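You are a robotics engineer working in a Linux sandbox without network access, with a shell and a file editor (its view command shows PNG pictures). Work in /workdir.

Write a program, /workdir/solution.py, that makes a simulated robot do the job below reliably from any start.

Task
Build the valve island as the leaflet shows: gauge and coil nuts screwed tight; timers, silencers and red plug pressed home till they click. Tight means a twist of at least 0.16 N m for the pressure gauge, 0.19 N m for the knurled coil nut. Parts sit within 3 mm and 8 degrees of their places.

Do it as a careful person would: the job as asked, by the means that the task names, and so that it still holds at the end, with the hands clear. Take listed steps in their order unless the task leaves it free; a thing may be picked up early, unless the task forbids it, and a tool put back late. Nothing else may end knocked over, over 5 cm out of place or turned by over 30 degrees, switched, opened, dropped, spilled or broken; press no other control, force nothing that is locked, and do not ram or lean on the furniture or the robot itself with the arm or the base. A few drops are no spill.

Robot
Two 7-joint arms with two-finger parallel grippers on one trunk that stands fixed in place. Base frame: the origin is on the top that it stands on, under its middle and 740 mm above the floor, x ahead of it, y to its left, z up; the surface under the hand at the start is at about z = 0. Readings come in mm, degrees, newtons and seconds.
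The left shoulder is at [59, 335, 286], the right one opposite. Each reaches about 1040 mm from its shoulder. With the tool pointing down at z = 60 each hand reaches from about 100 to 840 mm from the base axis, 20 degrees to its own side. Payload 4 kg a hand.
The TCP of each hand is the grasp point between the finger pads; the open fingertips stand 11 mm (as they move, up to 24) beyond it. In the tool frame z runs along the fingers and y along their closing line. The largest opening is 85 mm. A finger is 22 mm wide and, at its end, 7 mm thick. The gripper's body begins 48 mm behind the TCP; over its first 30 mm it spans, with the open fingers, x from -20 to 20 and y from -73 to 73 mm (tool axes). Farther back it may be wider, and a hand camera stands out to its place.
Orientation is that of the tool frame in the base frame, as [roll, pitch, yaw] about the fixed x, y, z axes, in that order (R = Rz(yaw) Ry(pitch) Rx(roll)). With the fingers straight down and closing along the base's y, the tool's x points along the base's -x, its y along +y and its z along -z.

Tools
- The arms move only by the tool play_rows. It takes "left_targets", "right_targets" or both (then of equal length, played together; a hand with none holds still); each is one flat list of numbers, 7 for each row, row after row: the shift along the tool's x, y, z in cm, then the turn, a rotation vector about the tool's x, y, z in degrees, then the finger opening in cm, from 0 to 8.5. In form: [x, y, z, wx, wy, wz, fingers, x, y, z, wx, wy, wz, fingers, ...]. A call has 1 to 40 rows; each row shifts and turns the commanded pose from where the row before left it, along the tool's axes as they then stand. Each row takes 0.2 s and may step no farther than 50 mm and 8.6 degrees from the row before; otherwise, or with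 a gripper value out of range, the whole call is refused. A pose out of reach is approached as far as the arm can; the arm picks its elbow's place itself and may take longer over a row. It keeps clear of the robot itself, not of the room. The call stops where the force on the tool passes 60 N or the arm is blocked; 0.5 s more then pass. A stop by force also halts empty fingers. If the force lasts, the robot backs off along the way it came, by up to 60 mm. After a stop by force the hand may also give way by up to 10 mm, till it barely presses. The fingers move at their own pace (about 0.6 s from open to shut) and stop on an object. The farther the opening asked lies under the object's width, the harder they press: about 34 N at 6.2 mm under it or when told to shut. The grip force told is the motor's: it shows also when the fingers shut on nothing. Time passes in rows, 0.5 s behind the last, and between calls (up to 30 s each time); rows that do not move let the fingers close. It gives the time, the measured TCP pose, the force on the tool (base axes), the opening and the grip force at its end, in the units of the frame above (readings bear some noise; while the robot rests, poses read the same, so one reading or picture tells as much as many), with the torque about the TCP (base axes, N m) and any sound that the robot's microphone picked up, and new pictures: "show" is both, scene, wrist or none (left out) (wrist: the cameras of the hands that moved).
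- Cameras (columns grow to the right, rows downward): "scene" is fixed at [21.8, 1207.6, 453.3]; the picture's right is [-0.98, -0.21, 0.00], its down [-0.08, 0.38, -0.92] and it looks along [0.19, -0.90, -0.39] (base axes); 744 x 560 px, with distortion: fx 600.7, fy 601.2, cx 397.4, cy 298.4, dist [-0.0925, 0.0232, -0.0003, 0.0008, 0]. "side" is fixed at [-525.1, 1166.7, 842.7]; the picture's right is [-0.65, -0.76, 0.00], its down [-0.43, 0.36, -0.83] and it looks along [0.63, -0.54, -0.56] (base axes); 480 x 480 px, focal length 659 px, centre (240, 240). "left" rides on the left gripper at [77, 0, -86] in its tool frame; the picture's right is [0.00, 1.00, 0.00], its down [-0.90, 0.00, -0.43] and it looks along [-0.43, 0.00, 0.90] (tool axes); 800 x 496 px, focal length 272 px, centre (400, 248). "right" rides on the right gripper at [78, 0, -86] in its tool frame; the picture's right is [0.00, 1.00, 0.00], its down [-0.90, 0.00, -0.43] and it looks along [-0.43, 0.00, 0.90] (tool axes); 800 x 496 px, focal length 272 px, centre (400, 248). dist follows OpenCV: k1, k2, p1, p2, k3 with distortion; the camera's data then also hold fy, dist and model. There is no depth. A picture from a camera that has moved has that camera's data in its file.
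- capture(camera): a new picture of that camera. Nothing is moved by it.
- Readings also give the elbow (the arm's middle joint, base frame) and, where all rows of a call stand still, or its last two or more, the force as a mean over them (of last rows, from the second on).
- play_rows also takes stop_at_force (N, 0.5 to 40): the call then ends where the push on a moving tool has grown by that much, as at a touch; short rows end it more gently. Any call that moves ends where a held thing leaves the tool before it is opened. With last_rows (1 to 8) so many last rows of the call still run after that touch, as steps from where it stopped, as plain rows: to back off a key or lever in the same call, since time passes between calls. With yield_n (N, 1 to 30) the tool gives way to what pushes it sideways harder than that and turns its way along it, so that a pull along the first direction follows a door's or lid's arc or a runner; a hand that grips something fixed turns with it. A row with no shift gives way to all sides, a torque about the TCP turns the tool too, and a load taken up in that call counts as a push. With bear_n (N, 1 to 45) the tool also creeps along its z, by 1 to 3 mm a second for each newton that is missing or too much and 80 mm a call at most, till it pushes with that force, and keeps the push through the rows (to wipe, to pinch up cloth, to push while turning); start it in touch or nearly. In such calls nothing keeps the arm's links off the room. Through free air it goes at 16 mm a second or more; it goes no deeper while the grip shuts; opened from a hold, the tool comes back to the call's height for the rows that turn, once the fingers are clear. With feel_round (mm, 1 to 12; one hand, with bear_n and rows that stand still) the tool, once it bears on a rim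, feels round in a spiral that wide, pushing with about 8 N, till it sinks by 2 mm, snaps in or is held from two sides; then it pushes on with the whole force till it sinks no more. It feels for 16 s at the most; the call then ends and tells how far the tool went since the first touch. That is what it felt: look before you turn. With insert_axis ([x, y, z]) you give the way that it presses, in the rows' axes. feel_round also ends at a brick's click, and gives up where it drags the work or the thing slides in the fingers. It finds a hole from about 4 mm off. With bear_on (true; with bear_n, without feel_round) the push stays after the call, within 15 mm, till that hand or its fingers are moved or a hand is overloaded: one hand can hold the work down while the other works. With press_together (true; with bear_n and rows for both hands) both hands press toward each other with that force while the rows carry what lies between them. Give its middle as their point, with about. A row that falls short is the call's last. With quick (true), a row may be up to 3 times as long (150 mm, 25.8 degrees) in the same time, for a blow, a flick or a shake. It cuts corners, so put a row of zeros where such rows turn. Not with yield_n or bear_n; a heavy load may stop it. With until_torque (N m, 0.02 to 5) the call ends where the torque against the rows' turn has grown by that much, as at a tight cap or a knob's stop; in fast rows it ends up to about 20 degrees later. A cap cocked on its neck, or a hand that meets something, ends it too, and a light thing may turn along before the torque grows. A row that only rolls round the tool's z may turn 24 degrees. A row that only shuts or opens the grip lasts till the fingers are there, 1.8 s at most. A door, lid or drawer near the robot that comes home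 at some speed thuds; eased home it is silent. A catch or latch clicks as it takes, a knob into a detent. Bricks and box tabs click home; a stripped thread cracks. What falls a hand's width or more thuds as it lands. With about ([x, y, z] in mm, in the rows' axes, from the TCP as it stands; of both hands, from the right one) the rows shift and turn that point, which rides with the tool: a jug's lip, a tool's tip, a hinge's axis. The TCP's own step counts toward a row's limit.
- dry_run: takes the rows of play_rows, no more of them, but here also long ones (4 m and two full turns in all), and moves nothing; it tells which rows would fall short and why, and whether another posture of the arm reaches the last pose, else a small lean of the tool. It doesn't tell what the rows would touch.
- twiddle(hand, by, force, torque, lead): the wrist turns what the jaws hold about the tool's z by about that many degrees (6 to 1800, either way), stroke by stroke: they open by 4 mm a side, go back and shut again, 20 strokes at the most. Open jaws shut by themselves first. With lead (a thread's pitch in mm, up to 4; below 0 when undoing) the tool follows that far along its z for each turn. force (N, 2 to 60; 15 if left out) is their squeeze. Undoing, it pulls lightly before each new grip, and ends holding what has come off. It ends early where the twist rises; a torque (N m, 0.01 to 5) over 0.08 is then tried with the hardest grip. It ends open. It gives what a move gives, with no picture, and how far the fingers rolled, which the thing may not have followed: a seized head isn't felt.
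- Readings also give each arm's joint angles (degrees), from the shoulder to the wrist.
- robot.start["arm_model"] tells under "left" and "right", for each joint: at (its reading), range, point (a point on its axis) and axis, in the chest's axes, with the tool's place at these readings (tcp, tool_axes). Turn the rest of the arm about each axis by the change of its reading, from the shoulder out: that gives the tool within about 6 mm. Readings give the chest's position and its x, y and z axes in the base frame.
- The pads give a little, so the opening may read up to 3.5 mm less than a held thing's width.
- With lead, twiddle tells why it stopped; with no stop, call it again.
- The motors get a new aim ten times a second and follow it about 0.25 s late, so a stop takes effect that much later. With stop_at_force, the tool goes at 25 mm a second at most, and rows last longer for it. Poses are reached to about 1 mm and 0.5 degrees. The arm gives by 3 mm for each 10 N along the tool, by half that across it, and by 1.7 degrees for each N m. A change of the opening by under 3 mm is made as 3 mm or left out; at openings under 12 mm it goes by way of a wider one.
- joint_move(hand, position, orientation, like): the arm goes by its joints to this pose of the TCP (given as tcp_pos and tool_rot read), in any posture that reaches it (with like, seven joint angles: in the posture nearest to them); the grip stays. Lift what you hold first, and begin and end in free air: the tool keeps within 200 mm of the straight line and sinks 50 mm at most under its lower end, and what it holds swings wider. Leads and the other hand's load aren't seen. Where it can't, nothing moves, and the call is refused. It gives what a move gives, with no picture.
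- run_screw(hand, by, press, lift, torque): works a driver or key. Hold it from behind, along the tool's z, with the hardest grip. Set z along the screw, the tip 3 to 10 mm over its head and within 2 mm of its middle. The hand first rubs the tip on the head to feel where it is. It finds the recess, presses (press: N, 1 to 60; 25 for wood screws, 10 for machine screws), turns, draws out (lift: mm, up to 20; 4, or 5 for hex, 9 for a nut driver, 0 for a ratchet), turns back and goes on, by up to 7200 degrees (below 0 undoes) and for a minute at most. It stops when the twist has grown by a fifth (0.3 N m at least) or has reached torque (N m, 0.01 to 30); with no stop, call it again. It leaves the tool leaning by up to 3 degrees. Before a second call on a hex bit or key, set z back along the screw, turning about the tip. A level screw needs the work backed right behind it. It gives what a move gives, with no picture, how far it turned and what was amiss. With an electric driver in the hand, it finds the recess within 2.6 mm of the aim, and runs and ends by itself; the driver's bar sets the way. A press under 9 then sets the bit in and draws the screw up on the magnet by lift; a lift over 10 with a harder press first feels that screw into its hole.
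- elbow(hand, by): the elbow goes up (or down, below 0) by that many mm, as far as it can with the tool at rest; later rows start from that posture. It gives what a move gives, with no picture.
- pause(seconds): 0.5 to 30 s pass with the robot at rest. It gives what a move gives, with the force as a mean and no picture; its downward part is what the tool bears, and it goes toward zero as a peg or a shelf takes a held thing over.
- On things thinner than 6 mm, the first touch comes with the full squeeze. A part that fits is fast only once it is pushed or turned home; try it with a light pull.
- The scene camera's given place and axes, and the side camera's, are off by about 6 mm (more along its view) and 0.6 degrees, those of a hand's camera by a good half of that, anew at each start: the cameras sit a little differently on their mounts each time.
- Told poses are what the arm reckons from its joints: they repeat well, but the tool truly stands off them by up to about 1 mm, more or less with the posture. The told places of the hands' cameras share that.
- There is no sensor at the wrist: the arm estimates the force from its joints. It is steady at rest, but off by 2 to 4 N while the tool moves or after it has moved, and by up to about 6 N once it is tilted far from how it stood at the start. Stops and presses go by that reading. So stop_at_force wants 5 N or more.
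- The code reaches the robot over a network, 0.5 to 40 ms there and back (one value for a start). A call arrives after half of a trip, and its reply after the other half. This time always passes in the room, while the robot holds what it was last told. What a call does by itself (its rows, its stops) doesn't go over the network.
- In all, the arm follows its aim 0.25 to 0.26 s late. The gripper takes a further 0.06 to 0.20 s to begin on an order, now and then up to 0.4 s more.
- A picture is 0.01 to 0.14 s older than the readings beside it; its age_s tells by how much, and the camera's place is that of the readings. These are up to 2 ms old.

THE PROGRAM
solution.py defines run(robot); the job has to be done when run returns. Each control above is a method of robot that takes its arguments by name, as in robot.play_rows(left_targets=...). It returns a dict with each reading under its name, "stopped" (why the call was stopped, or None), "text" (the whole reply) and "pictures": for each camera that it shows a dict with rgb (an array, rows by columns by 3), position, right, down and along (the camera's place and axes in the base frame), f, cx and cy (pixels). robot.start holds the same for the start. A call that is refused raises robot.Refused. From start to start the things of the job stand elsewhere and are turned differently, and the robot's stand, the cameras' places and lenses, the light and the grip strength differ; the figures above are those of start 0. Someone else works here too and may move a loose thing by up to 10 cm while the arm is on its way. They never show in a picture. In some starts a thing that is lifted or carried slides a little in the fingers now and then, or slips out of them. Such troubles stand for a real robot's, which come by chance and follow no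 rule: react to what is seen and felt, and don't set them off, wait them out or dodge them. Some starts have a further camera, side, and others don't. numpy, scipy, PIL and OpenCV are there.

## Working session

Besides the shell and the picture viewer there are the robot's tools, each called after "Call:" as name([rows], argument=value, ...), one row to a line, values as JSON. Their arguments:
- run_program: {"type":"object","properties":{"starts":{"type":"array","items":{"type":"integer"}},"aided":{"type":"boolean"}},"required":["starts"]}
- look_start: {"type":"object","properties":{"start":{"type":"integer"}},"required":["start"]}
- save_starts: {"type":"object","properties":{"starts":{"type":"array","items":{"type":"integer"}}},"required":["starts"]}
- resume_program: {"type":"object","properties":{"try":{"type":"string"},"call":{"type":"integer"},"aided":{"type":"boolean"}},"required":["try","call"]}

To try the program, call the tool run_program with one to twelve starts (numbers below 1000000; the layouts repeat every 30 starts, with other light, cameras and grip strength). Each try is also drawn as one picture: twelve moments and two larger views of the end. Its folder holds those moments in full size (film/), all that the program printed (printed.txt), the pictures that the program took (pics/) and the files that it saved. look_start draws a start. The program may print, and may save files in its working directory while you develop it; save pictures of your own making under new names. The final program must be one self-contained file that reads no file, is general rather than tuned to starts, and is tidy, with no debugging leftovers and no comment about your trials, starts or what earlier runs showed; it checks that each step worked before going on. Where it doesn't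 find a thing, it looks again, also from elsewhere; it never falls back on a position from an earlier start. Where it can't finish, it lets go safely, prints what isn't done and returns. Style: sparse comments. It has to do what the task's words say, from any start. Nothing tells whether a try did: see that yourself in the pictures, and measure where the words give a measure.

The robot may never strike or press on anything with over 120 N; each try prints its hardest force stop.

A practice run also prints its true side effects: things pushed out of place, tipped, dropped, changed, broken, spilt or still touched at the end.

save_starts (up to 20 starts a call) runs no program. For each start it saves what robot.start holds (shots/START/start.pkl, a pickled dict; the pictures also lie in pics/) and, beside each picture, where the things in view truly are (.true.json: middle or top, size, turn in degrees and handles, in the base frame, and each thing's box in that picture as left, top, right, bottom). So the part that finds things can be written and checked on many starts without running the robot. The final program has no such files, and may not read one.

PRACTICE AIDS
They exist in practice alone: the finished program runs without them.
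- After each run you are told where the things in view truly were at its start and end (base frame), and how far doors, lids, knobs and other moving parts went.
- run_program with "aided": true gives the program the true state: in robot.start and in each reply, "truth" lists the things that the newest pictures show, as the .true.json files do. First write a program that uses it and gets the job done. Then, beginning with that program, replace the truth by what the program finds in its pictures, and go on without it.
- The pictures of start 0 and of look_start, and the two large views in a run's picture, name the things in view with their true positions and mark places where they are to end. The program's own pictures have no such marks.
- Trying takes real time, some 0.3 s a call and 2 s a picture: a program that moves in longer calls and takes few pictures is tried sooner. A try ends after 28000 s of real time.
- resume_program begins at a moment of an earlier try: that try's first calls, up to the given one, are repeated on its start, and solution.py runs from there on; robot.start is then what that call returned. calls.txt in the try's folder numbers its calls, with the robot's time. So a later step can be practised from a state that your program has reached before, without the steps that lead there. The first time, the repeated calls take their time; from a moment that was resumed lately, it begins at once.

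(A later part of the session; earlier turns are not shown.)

```bash
cd /workdir && cat src/20_body.py src/30_parts.py
```

```text
# ---------------------------------------------------------------- shapes

SIDES = np.column_stack([np.cos(np.arange(24) * np.pi / 12), np.sin(np.arange(24) * np.pi / 12)])
FACES = np.vstack([np.column_stack([SIDES, np.zeros(24)]), Z, -Z])
CONTRAST = {"black": (-1, -1, -1), "white": (1, 1, 1), "metal": (0, 0, 0), "yellow": (1, 1, -2),
            "bronze": (1, 0, -1), "red": (2, -1, -1), "blue": (-1, 0, 1), "green": (-2, 0, 1)}
COLOURS = list(CONTRAST)
PLAIN = [COLOURS.index(colour) for colour in ("white", "metal", "blue", "green")]


def block(x0, x1, y0, y1, z0, z1, colour=None, corner=0.0):
    return ((x0 + x1) / 2, (y0 + y1) / 2, abs(x1 - x0) / 2, abs(y1 - y0) / 2, corner, z0, z1), colour


def rod(radius, z0, z1, colour=None, x=0.0, y=0.0):
    return (x, y, radius, radius, radius, z0, z1), colour


def lifted(points, z):
    return np.column_stack([points, np.broadcast_to(z, len(points))])


def outline(solid, spacing, corners=True):
    """Points, outward normals and lengths round a solid's cross-section."""
    x, y, a, b, r = solid[:5]
    points, normals, lengths = [], [], []
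    for k, (sx, sy) in enumerate([(1, 1), (-1, 1), (-1, -1), (1, -1)]):
        centre = np.array([x + sx * (a - r), y + sy * (b - r)])
        if r > 0 and (corners or r > 0.9 * min(a, b)):
            n = max(2, round(r * np.pi / 2 / spacing))
            t = (k + (np.arange(n) + 0.5) / n) * np.pi / 2
            normals.append(np.column_stack([np.cos(t), np.sin(t)]))
            points.append(centre + r * normals[-1])
            lengths.append(np.full(n, r * np.pi / 2 / n))
        side = 2 * ((b if k % 2 else a) - r)
        if side > 0.1:
            n = max(1, round(side / spacing))
            out, way = SIDES[(6 * k + 6) % 24], SIDES[(6 * k + 12) % 24]
            points.append(centre + r * out + np.outer((np.arange(n) + 0.5) / n * side, way))
            normals.append(np.tile(out, (n, 1)))
            lengths.append(np.full(n, side / n))
    return np.vstack(points), np.vstack(normals), np.concatenate(lengths)


class Body:
    """Upright prisms with rounded corners; one of no thickness is a mark on a face."""

    def __init__(self, *pieces):
        self.solids = np.array([piece[0] for piece in pieces], float)
        self.colours = [piece[1] for piece in pieces]
        self.thick = self.solids[:, 6] > self.solids[:, 5]
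        s = self.bulk = self.solids[self.thick]
        rims = s[:, None, :2] + np.sign(SIDES + 1e-6) * (s[:, None, 2:4] - s[:, None, 4:5]) + s[:, None, 4:5] * SIDES
        self.corners = np.array([np.vstack([lifted(rim, z0), lifted(rim, z1)]) for rim, (z0, z1) in zip(rims, s[:, 5:])])
        self.planes = (self.corners @ FACES.T).max(1)
        self.centres = np.column_stack([s[:, :2], s[:, 5:].mean(1)])
        self.radii = length(self.corners - self.centres[:, None]).max(1)
        self.middle = (self.corners.min((0, 1)) + self.corners.max((0, 1))) / 2
        self.radius = length(self.corners - self.middle).max()

    def extent(self, direction):
        return (self.corners @ direction).max()

    def distance(self, points):
        """How far points lie outside; below 0 inside."""
        along = points @ FACES.T
        return np.min([(along - planes).max(-1) for planes in self.planes], 0)

    def hides(self, points, eye, grow=-0.4):
        way, centres = points - eye, self.centres - eye
        far = length(way)[:, None]
        along = way @ centres.T / far
        closest = np.clip(along, 0, far)
        i, j = np.nonzero(length(centres) ** 2 - closest * (2 * along - closest) < (self.radii + 2 * abs(grow)) ** 2)
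        rate = way[i] @ FACES.T + 1e-9
        t = (self.planes[j] + grow - FACES @ eye) / rate
        hidden = np.zeros(len(points), bool)
        hidden[i[np.where(rate < 0, t, 0).max(-1) < np.where(rate > 0, t, 1).min(-1).clip(max=1)]] = True
        return hidden

    @cached_property
    def spacing(self):
        return max(1.5, self.radius / 40)

    @cached_property
    def rims(self):
        rims = []
        for solid, colour, thick in zip(self.solids, self.colours, self.thick):
            p, n, _ = outline(solid, self.spacing, corners=False)
            for z, up in (((solid[5], -1), (solid[6], 1)) if thick else ((solid[6], 0),)) if colour else ():
                rims.append(np.hstack([lifted(p, z), lifted(n[:, ::-1] * [-1, 1], 0), -lifted(n, up),
                                       np.tile(CONTRAST[colour], (len(p), 1))]))
        return np.vstack(rims)

    def edges(self, eye):
        """The edges that show from eye: points, tangents, ways inward and colour contrasts."""
        rims = self.rims.copy()
        facing = (rims[:, :3] - eye) * rims[:, 6:9]
        rims[(facing[:, 0] + facing[:, 1] > 0) & (facing[:, 2] > 0), 9:] = 0
        found = [rims]
        for (x, y, a, b, r, z0, z1), colour in zip(self.solids, self.colours):
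            n = int((z1 - z0) / self.spacing)
            for side in (-1, 1) if n and colour else ():
                p = np.array([x, y])
                for _ in range(2):
                    out = side * unit((eye[:2] - p)[::-1] * [-1, 1])
                    p = [x, y] + np.sign(out) * [a - r, b - r] + r * out
                rows = np.tile([*p, 0, *Z, *-out, 0, *CONTRAST[colour]], (n, 1))
                rows[:, 2] = z0 + (np.arange(n) + 0.5) / n * (z1 - z0)
                found.append(rows)
        found = np.vstack(found)
        return np.split(found[~self.hides(found[:, :3], eye)], 4, axis=1)

    @lru_cache(maxsize=64)
    def skin(self, spacing):
        """Points on the surface with their normals, areas and colour numbers."""
        rows = []
        for solid, colour in zip(self.solids[self.thick], np.array(self.colours, object)[self.thick]):
            x, y, a, b, r, z0, z1 = solid
            p, n, lengths = outline(solid, spacing)
            nx, ny, nz = (max(2, round(v / spacing)) for v in (2 * a, 2 * b, z1 - z0))
            own = [np.column_stack([lifted(p, z0 + (k + 0.5) / nz * (z1 - z0)), lifted(n, 0), lengths * (z1 - z0) / nz])
                   for k in range(nz)]
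            face = ((grid(range(nx), range(ny)) + 0.5) / [nx, ny] * 2 - 1) * [a, b]
            face = face[length(np.maximum(abs(face) - [a - r, b - r], 0)) <= r] + [x, y]
            area = (4 * a * b - (4 - np.pi) * r * r) / len(face)
            own += [np.hstack([lifted(face, z), np.tile([0, 0, s, area], (len(face), 1))]) for z, s in ((z0, -1), (z1, 1))]
            rows.append(lifted(np.vstack(own), COLOURS.index(colour or "metal")))
        rows = np.vstack(rows)
        for (x, y, a, b, r, z0, z1), colour in zip(self.solids, self.colours):
            if z0 == z1 and min(a, b) > spacing / 2:
                inside = length(np.maximum(abs(rows[:, :2] - [x, y]) - [a - r, b - r], 0)) <= r
                rows[inside & (abs(rows[:, 2] - z0) < 0.01), 7] = COLOURS.index(colour)
        rows = rows[self.distance(rows[:, :3] + 0.2 * rows[:, 3:6]) > 0]
        return rows[:, :3], rows[:, 3:6], rows[:, 6], rows[:, 7].astype(int)

    @cached_property
    def cloud(self):
        """Points all over the body, closer together on its small pieces."""
        points = []
        for solid, corners, radius in zip(self.bulk, self.corners, self.radii):
            spacing = np.clip(radius / 3, 5, 22)
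            rim = np.vstack([outline(solid, spacing)[0], corners[1:24:6, :2]])
            points += [lifted(rim, z) for z in np.linspace(*solid[5:], 2 + int((solid[6] - solid[5]) / spacing))]
        points = np.vstack(points)
        return points[self.distance(points) > -0.5]


def fingertip(opening):
    """How far the fingertips stand beyond the TCP."""
    return np.sqrt(57.5 ** 2 - (opening / 2 - 5.7) ** 2) - 32.2


def fingers(opening, t):
    h, pieces = opening / 2 + 0.4, [block(-24, 24, -38, 38, -100, -56)]
    for s in (-1, 1):
        pieces += [block(-11, 11, s * h, s * (h + 6.5), t - 37.5, t),
                   block(-8, 8, s * (h + 6), s * (h + 12), t - 40, t - 7),
                   block(-14, 14, s * (h + 1), s * (h + 15), t - 52, t - 35),
                   block(-14, 14, s * (h + 10), s * (h + 32), t - 62, t - 44),
                   block(-19.5, 19.5, s * (h / 2 + 5), s * (h + 14), t - 66, t - 42),
                   block(-19.5, 19.5, s * 7, s * (h / 2 + 48), -95, t - 62)]
    return pieces


@lru_cache(maxsize=None)
def gripper(opening):
    """What the hand's camera sees of the hand."""
    return Body(*fingers(opening, fingertip(opening)))


@lru_cache(maxsize=None)
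def hand(opening, width):
    """The room that hand, camera and wrist take while the fingers go from an opening to a width."""
    return Body(*fingers(opening, fingertip(width)), rod(39, -150, -94), rod(48, -360, -135), block(-58, -35, -22, 22, -118, -78),
                block(0, 76, -48, 48, -175, -135), block(35, 70, -9, 9, -126, -96), block(62, 102, -17, 17, -117, -77))


class Thing:
    def __init__(self, body, pose, kind=None):
        self.body, self.pose, self.kind = body, pose, kind

    @property
    def middle(self):
        return apply(self.pose, self.body.middle)

    @property
    def foot(self):
        """The point under its middle on what it rests on."""
        return self.middle * [1, 1, 0] + apply(self.pose, self.body.corners)[..., 2].min() * Z

    def hides(self, points, eye, grow=-0.4):
        back = inv(self.pose)
        return self.body.hides(apply(back, points), apply(back, eye), grow)


# ---------------------------------------------------------------- the station and its parts

TOP = 32.0
STEMS = (-56, 0, 56)
RINGS = np.array([[-43, -73, 33.3], [-43, 73, 33.3], [-43, 30, 33.3]])
MANIFOLD = Body(
    block(-62.5, 62.5, -95, 95, 0, TOP, "metal", 3), block(-11, 11, -116, 116, 0, 3),
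    *[rod(4.5, 3, 7.5, None, 0, y) for y in (-106, 106)],
    *[rod(r, z, z, colour, x, y) for (x, y, z), ring, hole in zip(RINGS, (8, 8, 7), (3.7, 3.7, 2.8))
      for r, colour in ((ring, "blue"), (hole, "black"))],
    rod(9.1, 33.7, 33.7, "metal", -43, -20), rod(5.4, 33.7, 33.7, "black", -43, -20),
    *[rod(r, z0, z1, "metal", x, y) for y in STEMS for r, z0, z1, x in ((6, TOP, 68, 42), (3.9, 68, 77.3, 42), (2.5, TOP, 38.5, 10))])
RACK = Body(block(-68, 148, 158, 202, 0, 21))
# What to keep off, seen from the manifold: the leaflets, the wall and the kit beyond the tape.
LEAFLETS = Body(*[block(256 + x, 900, y - 210, y + 210, 0, 10 + 1.38 * x) for x in range(0, 196, 7) for y in (0, -605)])
SURROUNDINGS = Body(block(470, 900, -1500, 900, 0, 1500), block(50, 150, -420, -300, 0, 18), block(-62, 24, -420, -334, 0, 66),
                    block(116, 148, -420, -362, 0, 46), block(-130, 200, -900, -415, 0, 150))
BENCH = (-340, 400), (-400, 340)
COLUMNS = np.array([[60, -330], [60, 330]])
TRUNK = Body(rod(51, 0, 45), block(-130, 77, -28, 28, 68, 88, None, 8), block(-400, 20, -22, 22, 88, 1500, None, 20),
             *[rod(50, 0, 1500, None, x, y) for x, y in COLUMNS])


def lay(down):
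    """The rotation that makes a part's direction point down."""
    axis = np.cross(down, -Z)
    return rot(unit(axis) if length(axis) > 1e-6 else Y, np.degrees(np.arccos(-unit(down)[2])))


class Kind:
    """A sort of part, drawn as it stands when fitted.

    seats: its places on the manifold. entry: how far above its seat it meets what takes it.
    lead: how much of that way it sinks under a light touch. short: how much of it the fingers can't follow.
    thread: pitch and degrees of turn, if it is screwed. clicks: it is a push fit.
    spins: turns about z that change nothing. downs: the sides it may rest on; it is put down on the first two.
    grips: closing axis, middle, width and how far the pads may jut out sideways; only the first suits the seat.
    floor: the lowest the fingers may be.
    patches: colours it is spotted by, each with its height, a radius where it shows and one where it doesn't.
    """

    def __init__(self, name, body, seats, entry, lead, spins, downs, grips, floor, patches, thread=None, clicks=False, short=0):
        self.name, self.body, self.seats = name, body, frame(p=seats)
        self.entry, self.lead, self.floor, self.thread, self.clicks, self.patches = entry, lead, floor, thread, clicks, patches
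        self.short, self.play = short, 10 if thread else 7
        self.round, self.twins = spins > 2, frame(rot(Z, np.arange(spins) * 360 / spins))
        self.rests = np.array([frame(lay(down), body.extent(unit(down)) * Z) for down in downs])
        limits = [(unit(down), body.extent(unit(down)) - 2) for down in downs if length(down) == 1]
        found = [(self.grasp(closing * sign, middle, width, tilt, limits, overhang), width, i == 0)
                 for i, (closing, middle, width, overhang) in enumerate(grips)
                 for sign in ((1,) if spins > 1 and closing[2] == 0 else (1, -1)) for tilt in range(-180, 180, 15)]
        self.grasps, self.widths, self.fitting = (np.array(column) for column in zip(*[f for f in found if f[0] is not None]))

    def grasp(self, closing, middle, width, tilt, limits, overhang):
        """The tool's pose in the part, with the pads drawn back from whatever the part may stand on."""
        along = rot(closing, tilt) @ (X if closing[2] else -Z)
        across = np.cross(closing, along)
        end = middle + 10 * along
        for down, limit in [(-Z, -self.floor)] + [(s * d, v) for d, v in limits for s in ((1, -1) if d[0] and self.round else (1,))]:
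            if down @ along > 0.2 and abs(down @ closing) < 0.5:
                end = end - down * max(0, down @ end + 11 * abs(down @ across) - limit - overhang * abs(down[0]))
        if min((end - middle) @ along, 11 - abs((end - middle) @ across)) > 0.5:
            return frame(np.column_stack([across, closing, along]), end - fingertip(width) * along)

    def resting(self, poses):
        """The number of the rest that each pose is nearest to."""
        ups = (poses[..., None, :, :] @ self.twins)[..., 2, :3]
        return (ups @ self.rests[:, 2, :3].T).max(-2).argmax(-1)

    def lies(self, rests, step):
        """The ways it may rest, with its middle over the origin."""
        poses = []
        for rest in rests:
            upright = abs(rest[2, 2]) > 0.99
            rest = shifted(rest, -apply(rest, self.body.middle) * [1, 1, 0])
            poses += list(frame(rot(Z, np.arange(0, 360 / len(self.twins) if upright else 360, max(step, 15)))) @ rest)
        return np.array(poses)


GAUGE = Kind(
    "pressure gauge",
    Body(rod(5, 0, 8, "bronze"), rod(7.5, 8, 17.5, "bronze"), rod(20, 17.5, 36.5, "black"), rod(18.2, 36.5, 36.5, "white")),
    seats=[(-43, -20, 26.5)], entry=7.2, lead=2.5, spins=24, downs=[-Z, -X, Z, -0.9 * X - 0.79 * Z],
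    grips=[(Y, 27.5 * Z, 40, 0)], floor=12, patches=[("black", 36, 19.5, 14), ("black", 22, 12, 36)], thread=(1.0, 1050))
COIL = Kind(
    "coil",
    Body(block(-15, 15, -15, 15, 0, 36, "black", 2.5), block(-47, -15, -15, 15, 0, 19.5, "black", 2.5),
         block(-35.7, -28.3, -6, 6, 19.5, 27.5, "white", 0.5), rod(6.2, 36, 36, "black")),
    seats=[(42, y, TOP) for y in STEMS], entry=45.3, lead=41.5, spins=1, downs=[-Z, X, Y, -Y, -X, Z, Z - 0.42 * X],
    grips=[(Y, 18 * Z - 6 * X, 30, 0), (X, 12 * Z - 16 * X, 62, 0), (Z, 18 * Z, 36, 0)], floor=2,
    patches=[("black", 14, 8, 46)])
NUT = Kind(
    "coil nut",
    Body(rod(7.5, 0, 4.5, "metal"), rod(12, 4.5, 14, "metal"), rod(4.5, 14, 14, "black"), rod(4.5, 0, 0, "black")),
    seats=[(42, y, 68) for y in STEMS], entry=9.3, lead=0.8, spins=24, downs=[-Z, -X, Z],
    grips=[(Y, 9.5 * Z, 25, 0), (Y, 9 * Z, 25, 4)], floor=2.5, patches=[("black", 13.5, 1.5, 9)], thread=(1.2, 2200))
TIMER = Kind(
    "timer",
    Body(block(-13.5, 13.5, -13.5, 13.5, 0, 30.3, "yellow", 2.5), rod(5.3, 30.3, 30.3, "black"),
         block(-4.6, 4.6, -0.9, 0.9, 30.3, 30.3, "white"), *[rod(1.3, 30.3, 30.3, "green", 0, y) for y in (-9, 9)],
         block(-4.3, 4.3, -6.3, 6.3, 0, 0, "black")),
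    seats=[(10, y, 52) for y in STEMS], entry=7.5, lead=-1.5, spins=2, downs=[-Z, X, Y, Z],
    grips=[(Y, 16 * Z, 27, 0), (X, 16 * Z, 27, 0), (Z, 15 * Z, 30, 0)], floor=2,
    patches=[("yellow", 15, 8, 27)], clicks=True)
SILENCER = Kind(
    "silencer", Body(rod(3.75, 0, 14, "black"), rod(7.8, 14, 19.7, "black"), rod(7.5, 19.7, 48.7, "bronze")),
    seats=RINGS[:2] - 12 * Z, entry=12, lead=5, spins=24, downs=[-X, Z],
    grips=[(Y, 35 * Z, 15.4, 0)], floor=15, patches=[("bronze", 8, 3, 19)], clicks=True)
PLUG = Kind(
    "red plug", Body(rod(2.8, 0, 14, "black"), rod(6.5, 14, 31.7, "red")),
    seats=RINGS[2:] - 12 * Z, entry=12, lead=2.5, spins=24, downs=[-X, Z],
    grips=[(Y, 28.5 * Z, 13.4, 0), (Y, 20 * Z, 13.4, 4)], floor=12.5,
    patches=[("red", 7, 2.5, 15)], clicks=True, short=7)
ORDER = GAUGE, COIL, NUT, TIMER, SILENCER, PLUG
```

```bash
cd /workdir && cat src/40_vision.py; cat w/devtail.py w/x_mw.py w/ed.py w/lg.sh w/allplan.sh
```

```text
# ---------------------------------------------------------------- seeing

SURE, FAIR, FAINT, HINT = 0.5, 0.3, 0.2, 0.08


def told_pose(picture):
    U, _, V = np.linalg.svd(np.column_stack([picture[axis] for axis in ("right", "down", "along")]))
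    return frame(U @ V, picture["position"])


class Camera:
    """A hand's camera: its place on the tool, its lens, and the colour the bench has in it."""

    def __init__(self, picture, tool):
        self.mount = self.told = inv(tool) @ told_pose(picture)
        self.f, self.centre = picture["f"], np.array([picture["cx"], picture["cy"]]) - 0.5
        self.size = np.array(picture["rgb"].shape[1::-1])
        self.white, self.calibrated = None, False


class View:
    def __init__(self, camera, tool, opening, rgb=None):
        self.camera, self.tool, self.opening = camera, tool, opening
        self.hand = Thing(gripper(round(opening)), tool)
        self.image = None if rgb is None else cv2.GaussianBlur(rgb.astype(np.float32), (0, 0), 0.7)

    @property
    def pose(self):
        return self.tool @ self.camera.mount

    @property
    def eye(self):
        return self.pose[:3, 3]

    def project(self, points):
        pose = self.pose
        q = (points - pose[:3, 3]) @ pose[:3, :3]
        return self.camera.centre + self.camera.f * q[..., :2] / np.maximum(q[..., 2:], 1)

    def pixels(self, points):
        uv = np.clip(self.project(points) + 0.5, 0, self.camera.size - 1).astype(int)
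        return uv[..., 1], uv[..., 0]

    def on_level(self, uv, z):
        rays = lifted((uv - self.camera.centre) / self.camera.f, 1) @ self.pose[:3, :3].T
        return self.eye + rays * ((z - self.eye[2]) / np.minimum(rays[:, 2:], -1e-3))

    def in_the_way(self, things, point, radius):
        """Those things that may hide some of a ball."""
        return [thing for thing in things if thing.hides(point[None], self.eye, radius)[0]]

    def sees(self, points, things):
        uv = self.project(points)
        seen = (uv > 5).all(1) & (uv < self.camera.size - 6).all(1)
        for thing, grow in [(self.hand, 1.2)] + [(thing, -0.4) for thing in things]:
            seen[seen] = ~thing.hides(points[seen], self.eye, grow)
        return seen

    @cached_property
    def likeness(self):
        """How well each pixel suits each colour, from 0 to 1."""
        r, g, b = np.moveaxis(self.image / self.camera.white.astype(np.float32), -1, 0)
        reddish, yellowish = (r - g) / (r + g + 0.12), (g - b) / (g + b + 0.12)
        grey = ramp(np.maximum(abs(reddish), abs(yellowish)), 0.2, 0.1)
        window = np.ones((int(45 * self.camera.f / self.eye[2]) | 1,) * 2, np.uint8)
        dark = np.maximum(ramp(g, 0.5, 0.3), ramp(g / (cv2.morphologyEx(g, cv2.MORPH_CLOSE, window) + 0.01), 0.75, 0.5))
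        warm = ramp(reddish, 0.42, 0.28)
        layers = {"black": dark * grey, "red": ramp(reddish, 0.14, 0.3), "yellow": ramp(yellowish, 0.16, 0.32) * warm,
                  "bronze": ramp(reddish, 0.03, 0.07) * ramp(yellowish, 0.04, 0.1) * ramp(yellowish, 0.55, 0.42) * warm}
        plain = 0.6 * grey * ramp(g, 0.2, 0.4)
        return np.stack([layers.get(colour, plain) for colour in COLOURS]).astype(np.float16)

    def edge(self, uv, normals, reach, contrast):
        """How far along each normal the picture has an edge of the right sense, and how clear it is."""
        steps = np.arange(-reach - 1.5, reach + 1.51, 0.5)
        across = np.array([-1, 0, 1])[:, None] * (normals[:, ::-1] * [-1, 1])[:, None, None]
        at = (uv[:, None, None] + steps[:, None, None] * normals[:, None, None] + across).astype(np.float32)
        profile = cv2.remap(self.image, at.reshape(len(uv), -1, 2), None, cv2.INTER_CUBIC).reshape(len(uv), -1, 3, 3).mean(2)
        change = (profile[:, 2:] - profile[:, :-2]) * 100 / self.camera.white
        size = length(change)
        before, peak, after = size[:, :-2], size[:, 1:-1], size[:, 2:]
        good = (peak >= before) & (peak > after) & (peak > 3) & (np.sum(change[:, 1:-1] * contrast[:, None], -1) >= 0)
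        merit = good * np.sqrt(peak) * np.exp(-(steps[2:-2] / reach) ** 2)
        best = np.arange(len(uv)), merit.argmax(1)
        a, b, c = before[best], peak[best], after[best]
        return steps[2:-2][best[1]] + 0.25 * (a - c) / np.minimum(a - 2 * b + c, -1e-6), good[best] * b / (b + 6)

    def misfits(self, body, pose, things, reach):
        """For each edge point that shows: its place, the pixels it moves by per mm, its misfit, weight and clearness."""
        points, tangents, inward, contrast = body.edges(apply(inv(pose), self.eye))
        points = apply(pose, points)
        seen = self.sees(points, things)
        if not seen.any():
            return np.zeros((0, 9))
        points, tangents, inward = points[seen], tangents[seen] @ pose[:3, :3].T, inward[seen] @ pose[:3, :3].T
        uv = self.project(points)
        normals = unit(self.project(points + 0.1 * tangents) - uv)[:, ::-1] * [-1, 1]
        normals[np.sum((self.project(points + 0.1 * inward) - uv) * normals, 1) < 0] *= -1
        misfit, clearness = self.edge(uv, normals, reach, contrast[seen])
        q = (points - self.eye) @ self.pose[:3, :3]
        slope = lifted(normals, -np.sum(normals * q[:, :2], 1) / q[:, 2]) * self.camera.f / q[:, 2:]
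        weight = length(np.cross(tangents, unit(points - self.eye))) * np.minimum(1, body.spacing * self.camera.f / q[:, 2] / 3)
        return np.column_stack([points, slope @ self.pose[:3, :3].T, misfit, weight, clearness])


def jacobian(rows, about):
    """How the misfits change with a shift along and a turn about the axes of a frame."""
    slope, axes = rows[:, 3:6], about[:3, :3]
    return np.hstack([slope @ axes, np.radians(np.cross(rows[:, :3] - about[:3, 3], slope)) @ axes])


def robust_step(J, rows, so_far, slack, reach):
    step, stiffness = np.zeros(len(slack)), 1 / np.square(slack)
    for scale in np.array([2, 1.5, 1, 1, 1, 1]) * max(0.4, reach / 4):
        weight = 4 * rows[:, 7] * rows[:, 8] / (1 + ((rows[:, 6] - J @ step) / scale) ** 2) ** 2
        step = np.linalg.solve(J.T @ (J * weight[:, None]) + np.diag(stiffness), J.T @ (weight * rows[:, 6]) - stiffness * so_far)
    return step


def nudge(step):
    return frame(rot(step[3:], 1.0), step[:3])


def fit(body, pose, views, things, slack, axes=np.eye(3), reaches=(4, 3, 2, 2), doubt=8):
    """The pose at which a body's edges suit the pictures best, and the share found of them and of some doubt."""
    middle = apply(pose, body.middle)
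    hiders = [view.in_the_way(things, middle, body.radius + 10) for view in views]
    so_far = np.zeros(6)
    for reach in reaches:
        rows = np.vstack([view.misfits(body, pose, near, reach) for view, near in zip(views, hiders)])
        about = frame(axes, apply(pose, body.middle))
        J = jacobian(rows, about)
        step = robust_step(J, rows, so_far, slack, reach)
        pose, so_far = about @ nudge(step) @ inv(about) @ pose, so_far + step
    found = rows[:, 8] * np.exp(-((rows[:, 6] - J @ step) / 0.9) ** 2)
    return pose, found @ rows[:, 7] / (rows[:, 7].sum() + doubt)


def calibrate(camera, views, base, things, slack, guess):
    """The camera's place on the hand and the manifold's pose by pictures of that, and the share of its edges found."""
    slack, so_far = np.array([3, 3, 6, 0.4, 0.4, 0.4, *slack]), np.pad(guess, (0, 9))
    camera.mount = camera.told @ frame(p=guess)
    for reach in (12, 10, 8, 6, 4, 3, 2, 2):
        rows = [view.misfits(MANIFOLD, base, things, reach) for view in views]
        J = [np.hstack([-jacobian(seen, view.pose), jacobian(seen, base)]) for seen, view in zip(rows, views)]
        step = robust_step(np.vstack(J), np.vstack(rows), so_far, slack, reach)
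        camera.mount, base, so_far = camera.mount @ nudge(step[:6]), base @ nudge(step[6:]), so_far + step
    return camera.mount, base, fit(MANIFOLD, base, views, things, np.full(6, 0.01), reaches=(2,))[1]


def find_manifold(view):
    """The manifold's pose by its three blue rings, or None."""
    bright = view.image[view.image[..., 1] >= np.percentile(view.image[..., 1], 75)]
    if view.camera.white is None:
        view.camera.white = np.median(bright, 0)
    blue = np.log((view.image[..., 2] + 20) / (view.image[..., 0] + 20))
    size = 5 * view.camera.f / (view.eye[2] - TOP)
    blue = ndimage.gaussian_filter(blue, size) - ndimage.gaussian_filter(blue, 3 * size)
    peaks = np.argwhere((blue == ndimage.maximum_filter(blue, 9)) & (blue > 0.04))
    peaks = peaks[np.argsort(-blue[tuple(peaks.T)])[:40]]
    points, found = view.on_level(peaks[:, ::-1], RINGS[0, 2]), []
    for a, b in product(points, points):
        if abs(length(b - a) / length(RINGS[1] - RINGS[0]) - 1) > 0.08:
            continue
        R = rot(Z, np.degrees(np.arctan2(a[0] - b[0], b[1] - a[1])))
        base = frame(R, (a + b) / 2 - R @ RINGS[:2].mean(0))
        if length(points - apply(base, RINGS[2])).min() < 7:
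            found.append(fit(MANIFOLD, base, [view], [], (8, 8, 8, 0.5, 0.5, 3), reaches=(6, 5, 4, 3, 2, 2)))
    base, share = max(found, key=lambda f: f[1], default=(None, 0))
    note("manifold", len(found), share)
    if share > 0.25:
        R = rot(Z, np.degrees(np.arctan2(base[1, 0], base[0, 0])))
        return frame(R, base[:3, 3] * [1, 1, 0])


def colour_evidence(body, pose, shifts, views, hiders):
    """For each shift of a pose: how many pixels speak for the body less those against, and the share that suits it."""
    points, normals, areas, colours = body.skin(body.radius / 7)
    suiting, covered, attainable = np.zeros(len(shifts)), 0, 1e-6
    for view, things in zip(views, hiders):
        eye = apply(inv(pose), view.eye)
        weight = areas * np.sum(normals * unit(eye - points), 1) * (view.camera.f / length(eye - points)) ** 2
        seen = weight > 0
        seen[seen] = ~body.hides(points[seen], eye) & view.sees(apply(pose, points[seen]), things)
        likeness = view.likeness[(colours[seen], *view.pixels(apply(pose, points[seen]) + shifts[:, None]))]
        suiting += likeness.astype(float) @ weight[seen]
        covered += weight[seen].sum()
        attainable += weight[seen] @ np.where(np.isin(colours[seen], PLAIN), 0.6, 1)
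    return 2 * suiting - covered, suiting / attainable


def best_pose(kind, poses, shifts, views, things, slack, tries=4, **options):
    """Tries poses and shifts by colour, fits the best by their edges, and gives the winner with its score."""
    body = kind.body
    middle = apply(poses[0], body.middle)
    hiders = [view.in_the_way(things, middle, body.radius + 25) for view in views]
    evidence = np.array([colour_evidence(body, pose, shifts, views, hiders)[0] for pose in poses])
    poses = shifted(poses, shifts[evidence.argmax(1)])
    tried, found = [], []
    for pose in poses[np.argsort(-evidence.max(1))]:
        if len(tried) < tries and all(apart(other @ kind.twins, pose)[1].min() > 20 for other in tried):
            tried.append(pose)
            found.append(judged(kind, pose, views, things, slack, **options))
    return max(found, key=lambda f: f[1])


def judged(kind, pose, views, things, slack, loose=True, **options):
    """A part's pose fitted by its edges, and a score from 0 to 1 that counts its colours, and whether a loose part has room there."""
    pose, share = fit(kind.body, pose, views, things, slack, **options)
    for thing in things:
        if loose and thing.body in (MANIFOLD, RACK):
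            share *= 1 - 0.7 * ramp(thing.body.distance(apply(inv(thing.pose) @ pose, kind.body.cloud)).min(), -3, -6)
    suiting = colour_evidence(kind.body, pose, np.zeros((1, 3)), views, [things] * len(views))[1][0]
    note("   judged", kind.name, pose, share, suiting, quiet=True)
    return pose, share * ramp(suiting, 0.3, 0.9)


def settled(body, pose):
    """A pose with the small errors in tilt and height taken out, if it rests on the bench, the rack or the manifold."""
    if abs(pose[2, 2]) < 0.06:
        pose = turned(pose, unit(np.cross(Z, pose[:3, 2])), np.degrees(pose[2, 2]), apply(pose, body.middle))
    gaps = [0, RACK.extent(Z), TOP] - apply(pose, body.corners)[..., 2].min()
    gap = gaps[abs(gaps).argmin()]
    return shifted(pose, gap * Z * (abs(gap) < 3))


def likely_places(patch, views, cells, visible):
    """Points of a grid on the bench over which a patch of colour shows, the best first."""
    colour, height, inner, outer = patch
    ring = lifted(SIDES[::2], 0)
    heat, weight = 0, 0.3
    for view, seen in zip(views, visible):
        layer = view.likeness[COLOURS.index(colour)]
        within, around = (layer[view.pixels(cells[seen][:, None] + height * Z + r * ring)].mean(1) for r in (inner, outer))
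        own = np.zeros(seen.shape)
        own[seen] = within - around
        heat, weight = heat + own, weight + seen
    heat = ndimage.gaussian_filter(heat / weight, min(inner, abs(outer - inner)) / 6)
    peaks = (heat == ndimage.maximum_filter(heat, 1 + 2 * round(max(inner, outer) / 6))) & (heat > 0.15)
    note("  places", patch, np.sort(heat[peaks])[::-1][:8], quiet=True)
    return cells[peaks][np.argsort(-heat[peaks])]


def find_parts(kind, count, views, things, cells, visible):
    """What is found of a kind at so many likely places: parts with their scores, the best first."""
    found = []
    for place in np.vstack([likely_places(patch, views, cells, visible)[:count] for patch in kind.patches]):
        if any(length((part.middle - place)[:2]) < 0.7 * kind.body.radius for part, score in found if score > SURE):
            continue
        around = place + 12 * Z + lifted(SIDES[::4] * kind.body.radius / 2, 0)
        sharpness = np.array([view.sees(around, things).mean() / length(view.eye - place) for view in views])
        near = [views[i] for i in np.argsort(-sharpness)[:4] if sharpness[i] > 0]
        shifts = grid(*[np.linspace(-0.45, 0.45, 11) * kind.body.radius] * 2, [0])
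        poses = shifted(kind.lies(kind.rests, 15), place)
        pose, score = best_pose(kind, poses, shifts, near, things, (4, 4, 0.3, 0.5, 0.5, 8))
        if score < SURE and len(near) > 1:
            pose, score = max((pose, score), leaning(kind, pose, near, things), key=lambda f: f[1])
        note("  found", kind.name, apply(pose, kind.body.middle), pose, score, len(near), quiet=True)
        found.append((Thing(kind.body, settled(kind.body, pose), kind), score))
    kept = []
    for part, score in sorted(found, key=lambda f: -f[1]):
        if all(length(part.middle - other.middle) > 0.8 * kind.body.radius for other, _ in kept):
            kept.append((part, score))
    return kept


def refit(part, view, things):
    """A better pose for a part that is known roughly, and its score. Of poses that look alike, the likelier one is believed."""
    kind, slack, shifts = part.kind, (3, 3, 0.3, 0.5, 0.5, 8), grid(*[np.arange(-8, 9, 2)] * 2, [0])
    found = [judged(kind, part.pose, [view], things, (2, 2, 0.3, 0.5, 0.5, 4))]
    pivots = part.middle, apply(part.pose, kind.body.centres[kind.body.radii.argmax()])
    for pose in part.pose @ frame(rot(Z, [0, 90] if len(kind.twins) == 2 else [0])):
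        poses = np.concatenate([turned(pose, Z, np.arange(0, 360, 90), pivot) for pivot in pivots])
        found.append(best_pose(kind, poses, shifts, [view], things, slack))
    for number in set(range(len(kind.rests))) - {kind.resting(part.pose)}:
        pose, score = best_pose(kind, shifted(kind.lies(kind.rests[[number]], 15), part.foot), shifts, [view], things, slack, tries=3)
        found.append((pose, 0.9 * score))
    note("  rests", *[f"{kind.resting(f[0])}:{f[1]:.2f}" for f in found])
    odds = [(1 if kind.resting(pose) else 1.15) * (1 if apart(pose @ kind.twins, part.pose)[1].min() > 20 else 1.1) for pose, _ in found]
    return found[np.argmax([score * odd for (_, score), odd in zip(found, odds)])]


def leaning(kind, pose, views, things):
    """Another fit, for a part that may lean on something."""
    middle, axis = apply(pose, kind.body.middle), pose[:3, 1]
    poses = turned(pose, axis, np.arange(-25, 26, 12.5), middle)
    pose, score = best_pose(kind, poses, grid([-3, 0, 3], [-3, 0, 3], [0, 3, 6, 9]), views, things, (3, 3, 3, 6, 6, 6), tries=2)
    return pose, 0.9 * score


# ---- development aids
import pickle, time, os, traceback
LOG = open('log.txt', 'w'); CALLS = [0]; NVIEW = [0]; STATE = {}
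def fmt(a):
    if isinstance(a, np.ndarray) and a.shape == (4, 4): return '<%s z%s x%s>' % (a[:3, 3].round(1).tolist(), a[:3, 2].round(2).tolist(), a[:3, 0].round(2).tolist())
    if isinstance(a, np.ndarray): return str(a.astype(float).round(2).tolist()).replace(' ', '')
    if isinstance(a, float): return '%.2f' % a
    return str(a)
def log(*a): print(*map(fmt, a), file=LOG, flush=True)
def dump(job):
    s = job.station
    return dict(base=s.base, cams=[(a.camera.told, a.camera.mount, a.camera.white, a.camera.calibrated) for a in job.arms], arm=job.arm and job.arms.index(job.arm),
                parts=[[(ORDER0.index(p.kind), p.pose) for p in l if p.kind] for l in (s.fitted, s.loose)], aims=[(a.aim, a.opening) for a in job.arms], pending=s.pending and (ORDER0.index(s.pending.kind), s.pending.pose))
ORDER0 = ORDER
def note(tag, *a, quiet=False):
    if tag == 'played':
        arm, some, opt = a; l = arm.last
        extra = [x[:200] if not x.startswith('stopped in') else 'STOP ' + x.split('): ')[-1][:36] for x in l['text'].split('\n') if not x.startswith(('left', 'right', 'chest', 't:', 'truth'))]
        log('   . %d t%.0f %s n%d' % (CALLS[0], l['t'], arm.side[0], len(some)), arm.pose[:3, 3].round(1), 'e', (arm.pose - some[-1])[:3, 3].round(1), '%.1f' % apart(arm.pose, some[-1])[1], 'F', np.array(arm.reading('force')), 'Tz', arm.reading('wrist_torque')[2], 'w', arm.reading('grip_width'), 'q', str(np.round(arm.reading('joint angles')).astype(int).tolist()).replace(' ', ''), *extra)
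    elif tag == 'looked':
        arm, view, pic = a; NVIEW[0] += 1
        ok, png = cv2.imencode('.png', pic['rgb'])
        pickle.dump(dict(pic={k: v for k, v in pic.items() if k != 'rgb'}, png=png, tool=view.tool, width=view.opening, side=arm.side, state=dump(STATE['job']), truth=STATE.get('truth'),
                         held=arm.part and (ORDER0.index(arm.part.kind), arm.grasp)), open('view%03d.pkl' % NVIEW[0], 'wb'))
        log('view', NVIEW[0], view.tool, rotvec((told_pose(pic) @ inv(arm.camera.told))[:3, :3] @ view.tool[:3, :3].T), (told_pose(pic) @ inv(arm.camera.told) - view.tool)[:3, 3])
        if arm.part and STATE.get('truth'):
            m = apply(arm.carried, arm.part.body.middle); o = min(STATE['truth'], key=lambda o: length(m - o['centre']))
            log('   truth in hand', np.array(o['centre']) - m, o['yaw'], o['tilt'])
    elif tag == 'checkpoint':
        if STATE.get('cp') == CALLS[0]: return
        STATE['cp'] = CALLS[0]; pickle.dump(dump(a[0]), open('state%d.pkl' % CALLS[0], 'wb')); log('== checkpoint', CALLS[0], 'fitted', len(a[0].station.fitted), 'cpu', round(time.process_time() - STATE['cpu']))
    elif tag == 'begin':
        job = STATE['job'] = a[0]
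        if RESUME:
            d = pickle.load(open('/workdir/runs/%s/state%d.pkl' % RESUME, 'rb')); s = job.station; s.base = d['base']; CALLS[0] = RESUME[1]
            for arm, c, m in zip(job.arms, d['cams'], d['aims']): arm.camera.told, arm.camera.mount, arm.camera.white, arm.camera.calibrated = c; arm.aim, arm.opening = m
            s.fitted, s.loose = ([Thing(ORDER0[k].body, p, ORDER0[k]) for k, p in l] for l in d['parts'])
            job.arm = job.arms[d['arm']]
            if d.get('pending'): s.pending = Thing(ORDER0[d['pending'][0]].body, d['pending'][1], ORDER0[d['pending'][0]])
            main, other = sorted(job.arms, key=lambda arm: abs(length((arm.shoulder - s.base[:3, 3])[:2]) - 450)); other.toll = 8
            job.find_station = lambda: True
            if s.fitted: job.make_way = lambda: True
            adv = job.advance; job.advance = lambda kind: not len(s.free_seats(kind)) or adv(kind)
    else: log(('   ' if quiet else '') + tag, *a)
class Counted:
    def __init__(s, robot):
        s.robot = robot; s.start = robot.start; s.Refused = robot.Refused
        if RESUME: s.start = dict(robot.start, pictures=pickle.load(open('/workdir/shots/0/start.pkl', 'rb'))['pictures'])
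    def __getattr__(s, name):
        def call(**k):
            r = getattr(s.robot, name)(**k); CALLS[0] += 1
            if name == 'capture': STATE['truth'] = r.get('truth')
            return r
        return call
_print = print
def print(*a, **k):
    _print(*a, **k)
    if 'file' not in k:
        _print('!!', *a, file=LOG, flush=True); STATE['said'] = STATE.get('said', 0) + 1
        if STATE['said'] == MAXFAIL and 'Not done' not in a[0]: raise Enough()
class Enough(BaseException): pass
MAXFAIL = 4
_run = run
RESUME = None
def run(robot):
    STATE['cpu'] = time.process_time()
    try: _run(Counted(robot))
    except Enough: pass
    except Exception: log(traceback.format_exc()); raise
_adv=Job.advance
def _stop(self,kind): raise Enough()
Job.advance=_stop
def sub(f,a,b,n=1):
    f='/workdir/'+(f if '/' in f else __import__('glob').glob('/workdir/src/%s*'%f)[0][9:])
    s=open(f).read(); assert s.count(a)>=1,(f,a); assert n==0 or s.count(a)==n,(f,a,s.count(a)); open(f,'w').write(s.replace(a,b))
#!/bin/bash
# lg.sh run [from] [to] [v]: condensed log
f=/workdir/runs/$1/log.txt
awk -v a="checkpoint ${2:-0} " -v b="checkpoint ${3:-99999} " 'BEGIN{on=(a=="checkpoint 0 ")} index($0,a){on=1} on{print} index($0,b){exit}' $f | grep -v '^     ' | if [ -n "$4" ]; then cat; else grep -v '^   \. ' | grep -v '^view'; fi | cut -c1-${W:-200}
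export OMP_NUM_THREADS=1 OPENBLAS_NUM_THREADS=1
python w/t_plan.py 0 ${1:-0} $(seq 0 14) > w/p0.txt 2>&1 &
python w/t_plan.py 0 ${1:-0} $(seq 15 29) > w/p1.txt 2>&1; wait; cat w/p0.txt w/p1.txt
```

```bash
cd /workdir && cat w/t_z.py w/t_z2.py w/v.py; nproc; grep -h -B1 "slipped out" runs/039*/log.txt runs/036*/log.txt | grep -v "^--" | cut -c1-220 | head -40; grep -h -B3 "slipped out" runs/039*/log.txt runs/036*/log.txt runs/037*/log.txt| grep '^   \. ' | sed -E 's/.* w ([-0-9.]+) .*/\1/' | tr '\n' ' '
```

```text
exec(open('/workdir/w/v.py').read())
for run in sys.argv[1:]:
    ns=[];later=[];seen=0
    for l in open('/workdir/runs/%s/log.txt'%run):
        if l.startswith('view'): (later if seen else ns).append(int(l.split()[1]))
        if l.startswith('calibrated'): seen+=1
    ns=ns[-7:]; later=later[:25]
    ref=loadview(run,later[0]); s=station(ref.d); cams=ref.d['state']['cams']; side=ref.d['side']
    V=[loadview(run,n,cams) for n in ns]; L=[v for v in (loadview(run,n,cams) for n in later) if v.d['side']==side]
    cam=V[0].camera
    for v in V+L: v.camera=cam
    s.loose=[]; things=[t for t in s.hiders() if t.body is not MANIFOLD]; out=run
    start=loadview(run,ns[-1]).d['state']['base']
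    for zs in (0.3,0.1,0.02):
        fits=[calibrate(cam,V,start,things,(10,10,zs,0.05,0.05,2),g) for g in grid((0,),(0,),(-10,0,10))]
        cam.mount,base,share=max(fits,key=lambda f:f[2])
        r=[fit(MANIFOLD,base,[v],things+[t for t in station(v.d).fitted+station(v.d).loose],(2,2,2,0.02,0.02,0.1)) for v in L]
        d=np.array([(b-base)[:3,3] for b,sh in r if sh>0.3])
        out+=' | z%.1f sh%.3f xy%.2f dz%+.2f/%.2f'%(base[2,3],share,np.sqrt((d[:,:2]**2).sum(1).mean()),d[:,2].mean(),d[:,2].std())
    print(out,len(d),flush=True)
exec(open('/workdir/w/v.py').read())
code=open('/workdir/src/40_vision.py').read(); code=code[code.index('def calibrate'):code.index('def find_manifold')]
for run in sys.argv[1:]:
    ns=[];later=[];seen=0
    for l in open('/workdir/runs/%s/log.txt'%run):
        if l.startswith('view'): (later if seen else ns).append(int(l.split()[1]))
        if l.startswith('calibrated'): seen+=1
    ns=ns[-7:]; later=later[:25]
    ref=loadview(run,later[0]); s=station(ref.d); cams=ref.d['state']['cams']; side=ref.d['side']
    V=[loadview(run,n,cams) for n in ns]; L=[v for v in (loadview(run,n,cams) for n in later) if v.d['side']==side]
    cam=V[0].camera
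    for v in V+L: v.camera=cam
    s.loose=[]; things=[t for t in s.hiders() if t.body is not MANIFOLD]
    start=loadview(run,ns[-1]).d['state']['base']; f0=cam.f
    for name,views,fs in (('7',V,1),('all',V+L,1),('all f+',V+L,1.004),('all f-',V+L,.996)):
        cam.f=f0*fs
        fits=[calibrate(cam,views,start,things,(10,10,0.1,0.05,0.05,2),g) for g in grid((0,),(0,),(-5,5))]
        cam.mount,base,share=max(fits,key=lambda f:f[2])
        r=[fit(MANIFOLD,base,[v],things,(2,2,2,0.02,0.02,0.1)) for v in V+L]
        d=np.array([(b-base)[:3,3] for b,sh in r])
        D=inv(cam.told)@cam.mount
        print(run,name,fmt(base),D[:3,3],rotvec(D[:3,:3]),'%.3f'%share,'rms',np.sqrt((d**2).mean(0)))
        if name in ('7','all'):
            for v,e,(b,sh) in list(zip(V+L,d,r))[:14]: print('    ',fmt(v.tool),e,'%.2f'%sh, '%.2f'%v.d['pic'].get('age_s',0))
exec(open('/workdir/w/load.py').read())
def loadview(run,n,cams=None):
    d=pickle.load(open('/workdir/runs/%s/view%03d.pkl'%(run,n),'rb'))
    rgb=cv2.imdecode(d['png'],-1); pic=dict(d['pic'],rgb=rgb)
    cam=Camera(pic,d['tool']); cam.told,cam.mount,cam.white,cam.calibrated=(cams or d['state']['cams'])[0 if d['side']=='left' else 1]
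    v=View(cam,d['tool'],d['width'],rgb); v.d=d
    return v
def station(d):
    s=Station(); s.base=d['state']['base']; s.fitted,s.loose=([Thing(ORDER[k].body,p,ORDER[k]) for k,p in l] for l in d['state']['parts']); return s
def held(v):
    k,g=v.d['held']; return Thing(ORDER[k].body,v.tool@inv(g),ORDER[k])
2
0.00 0.00 0.00 0.00 0.00 0.00 26.00 14.00 0.00 0.00 0.00 0.00 0.00 0.00 grep: runs/039*/log.txt: No such file or directory
grep: runs/036*/log.txt: No such file or directory
grep: runs/039*/log.txt: No such file or directory
grep: runs/036*/log.txt: No such file or directory
```

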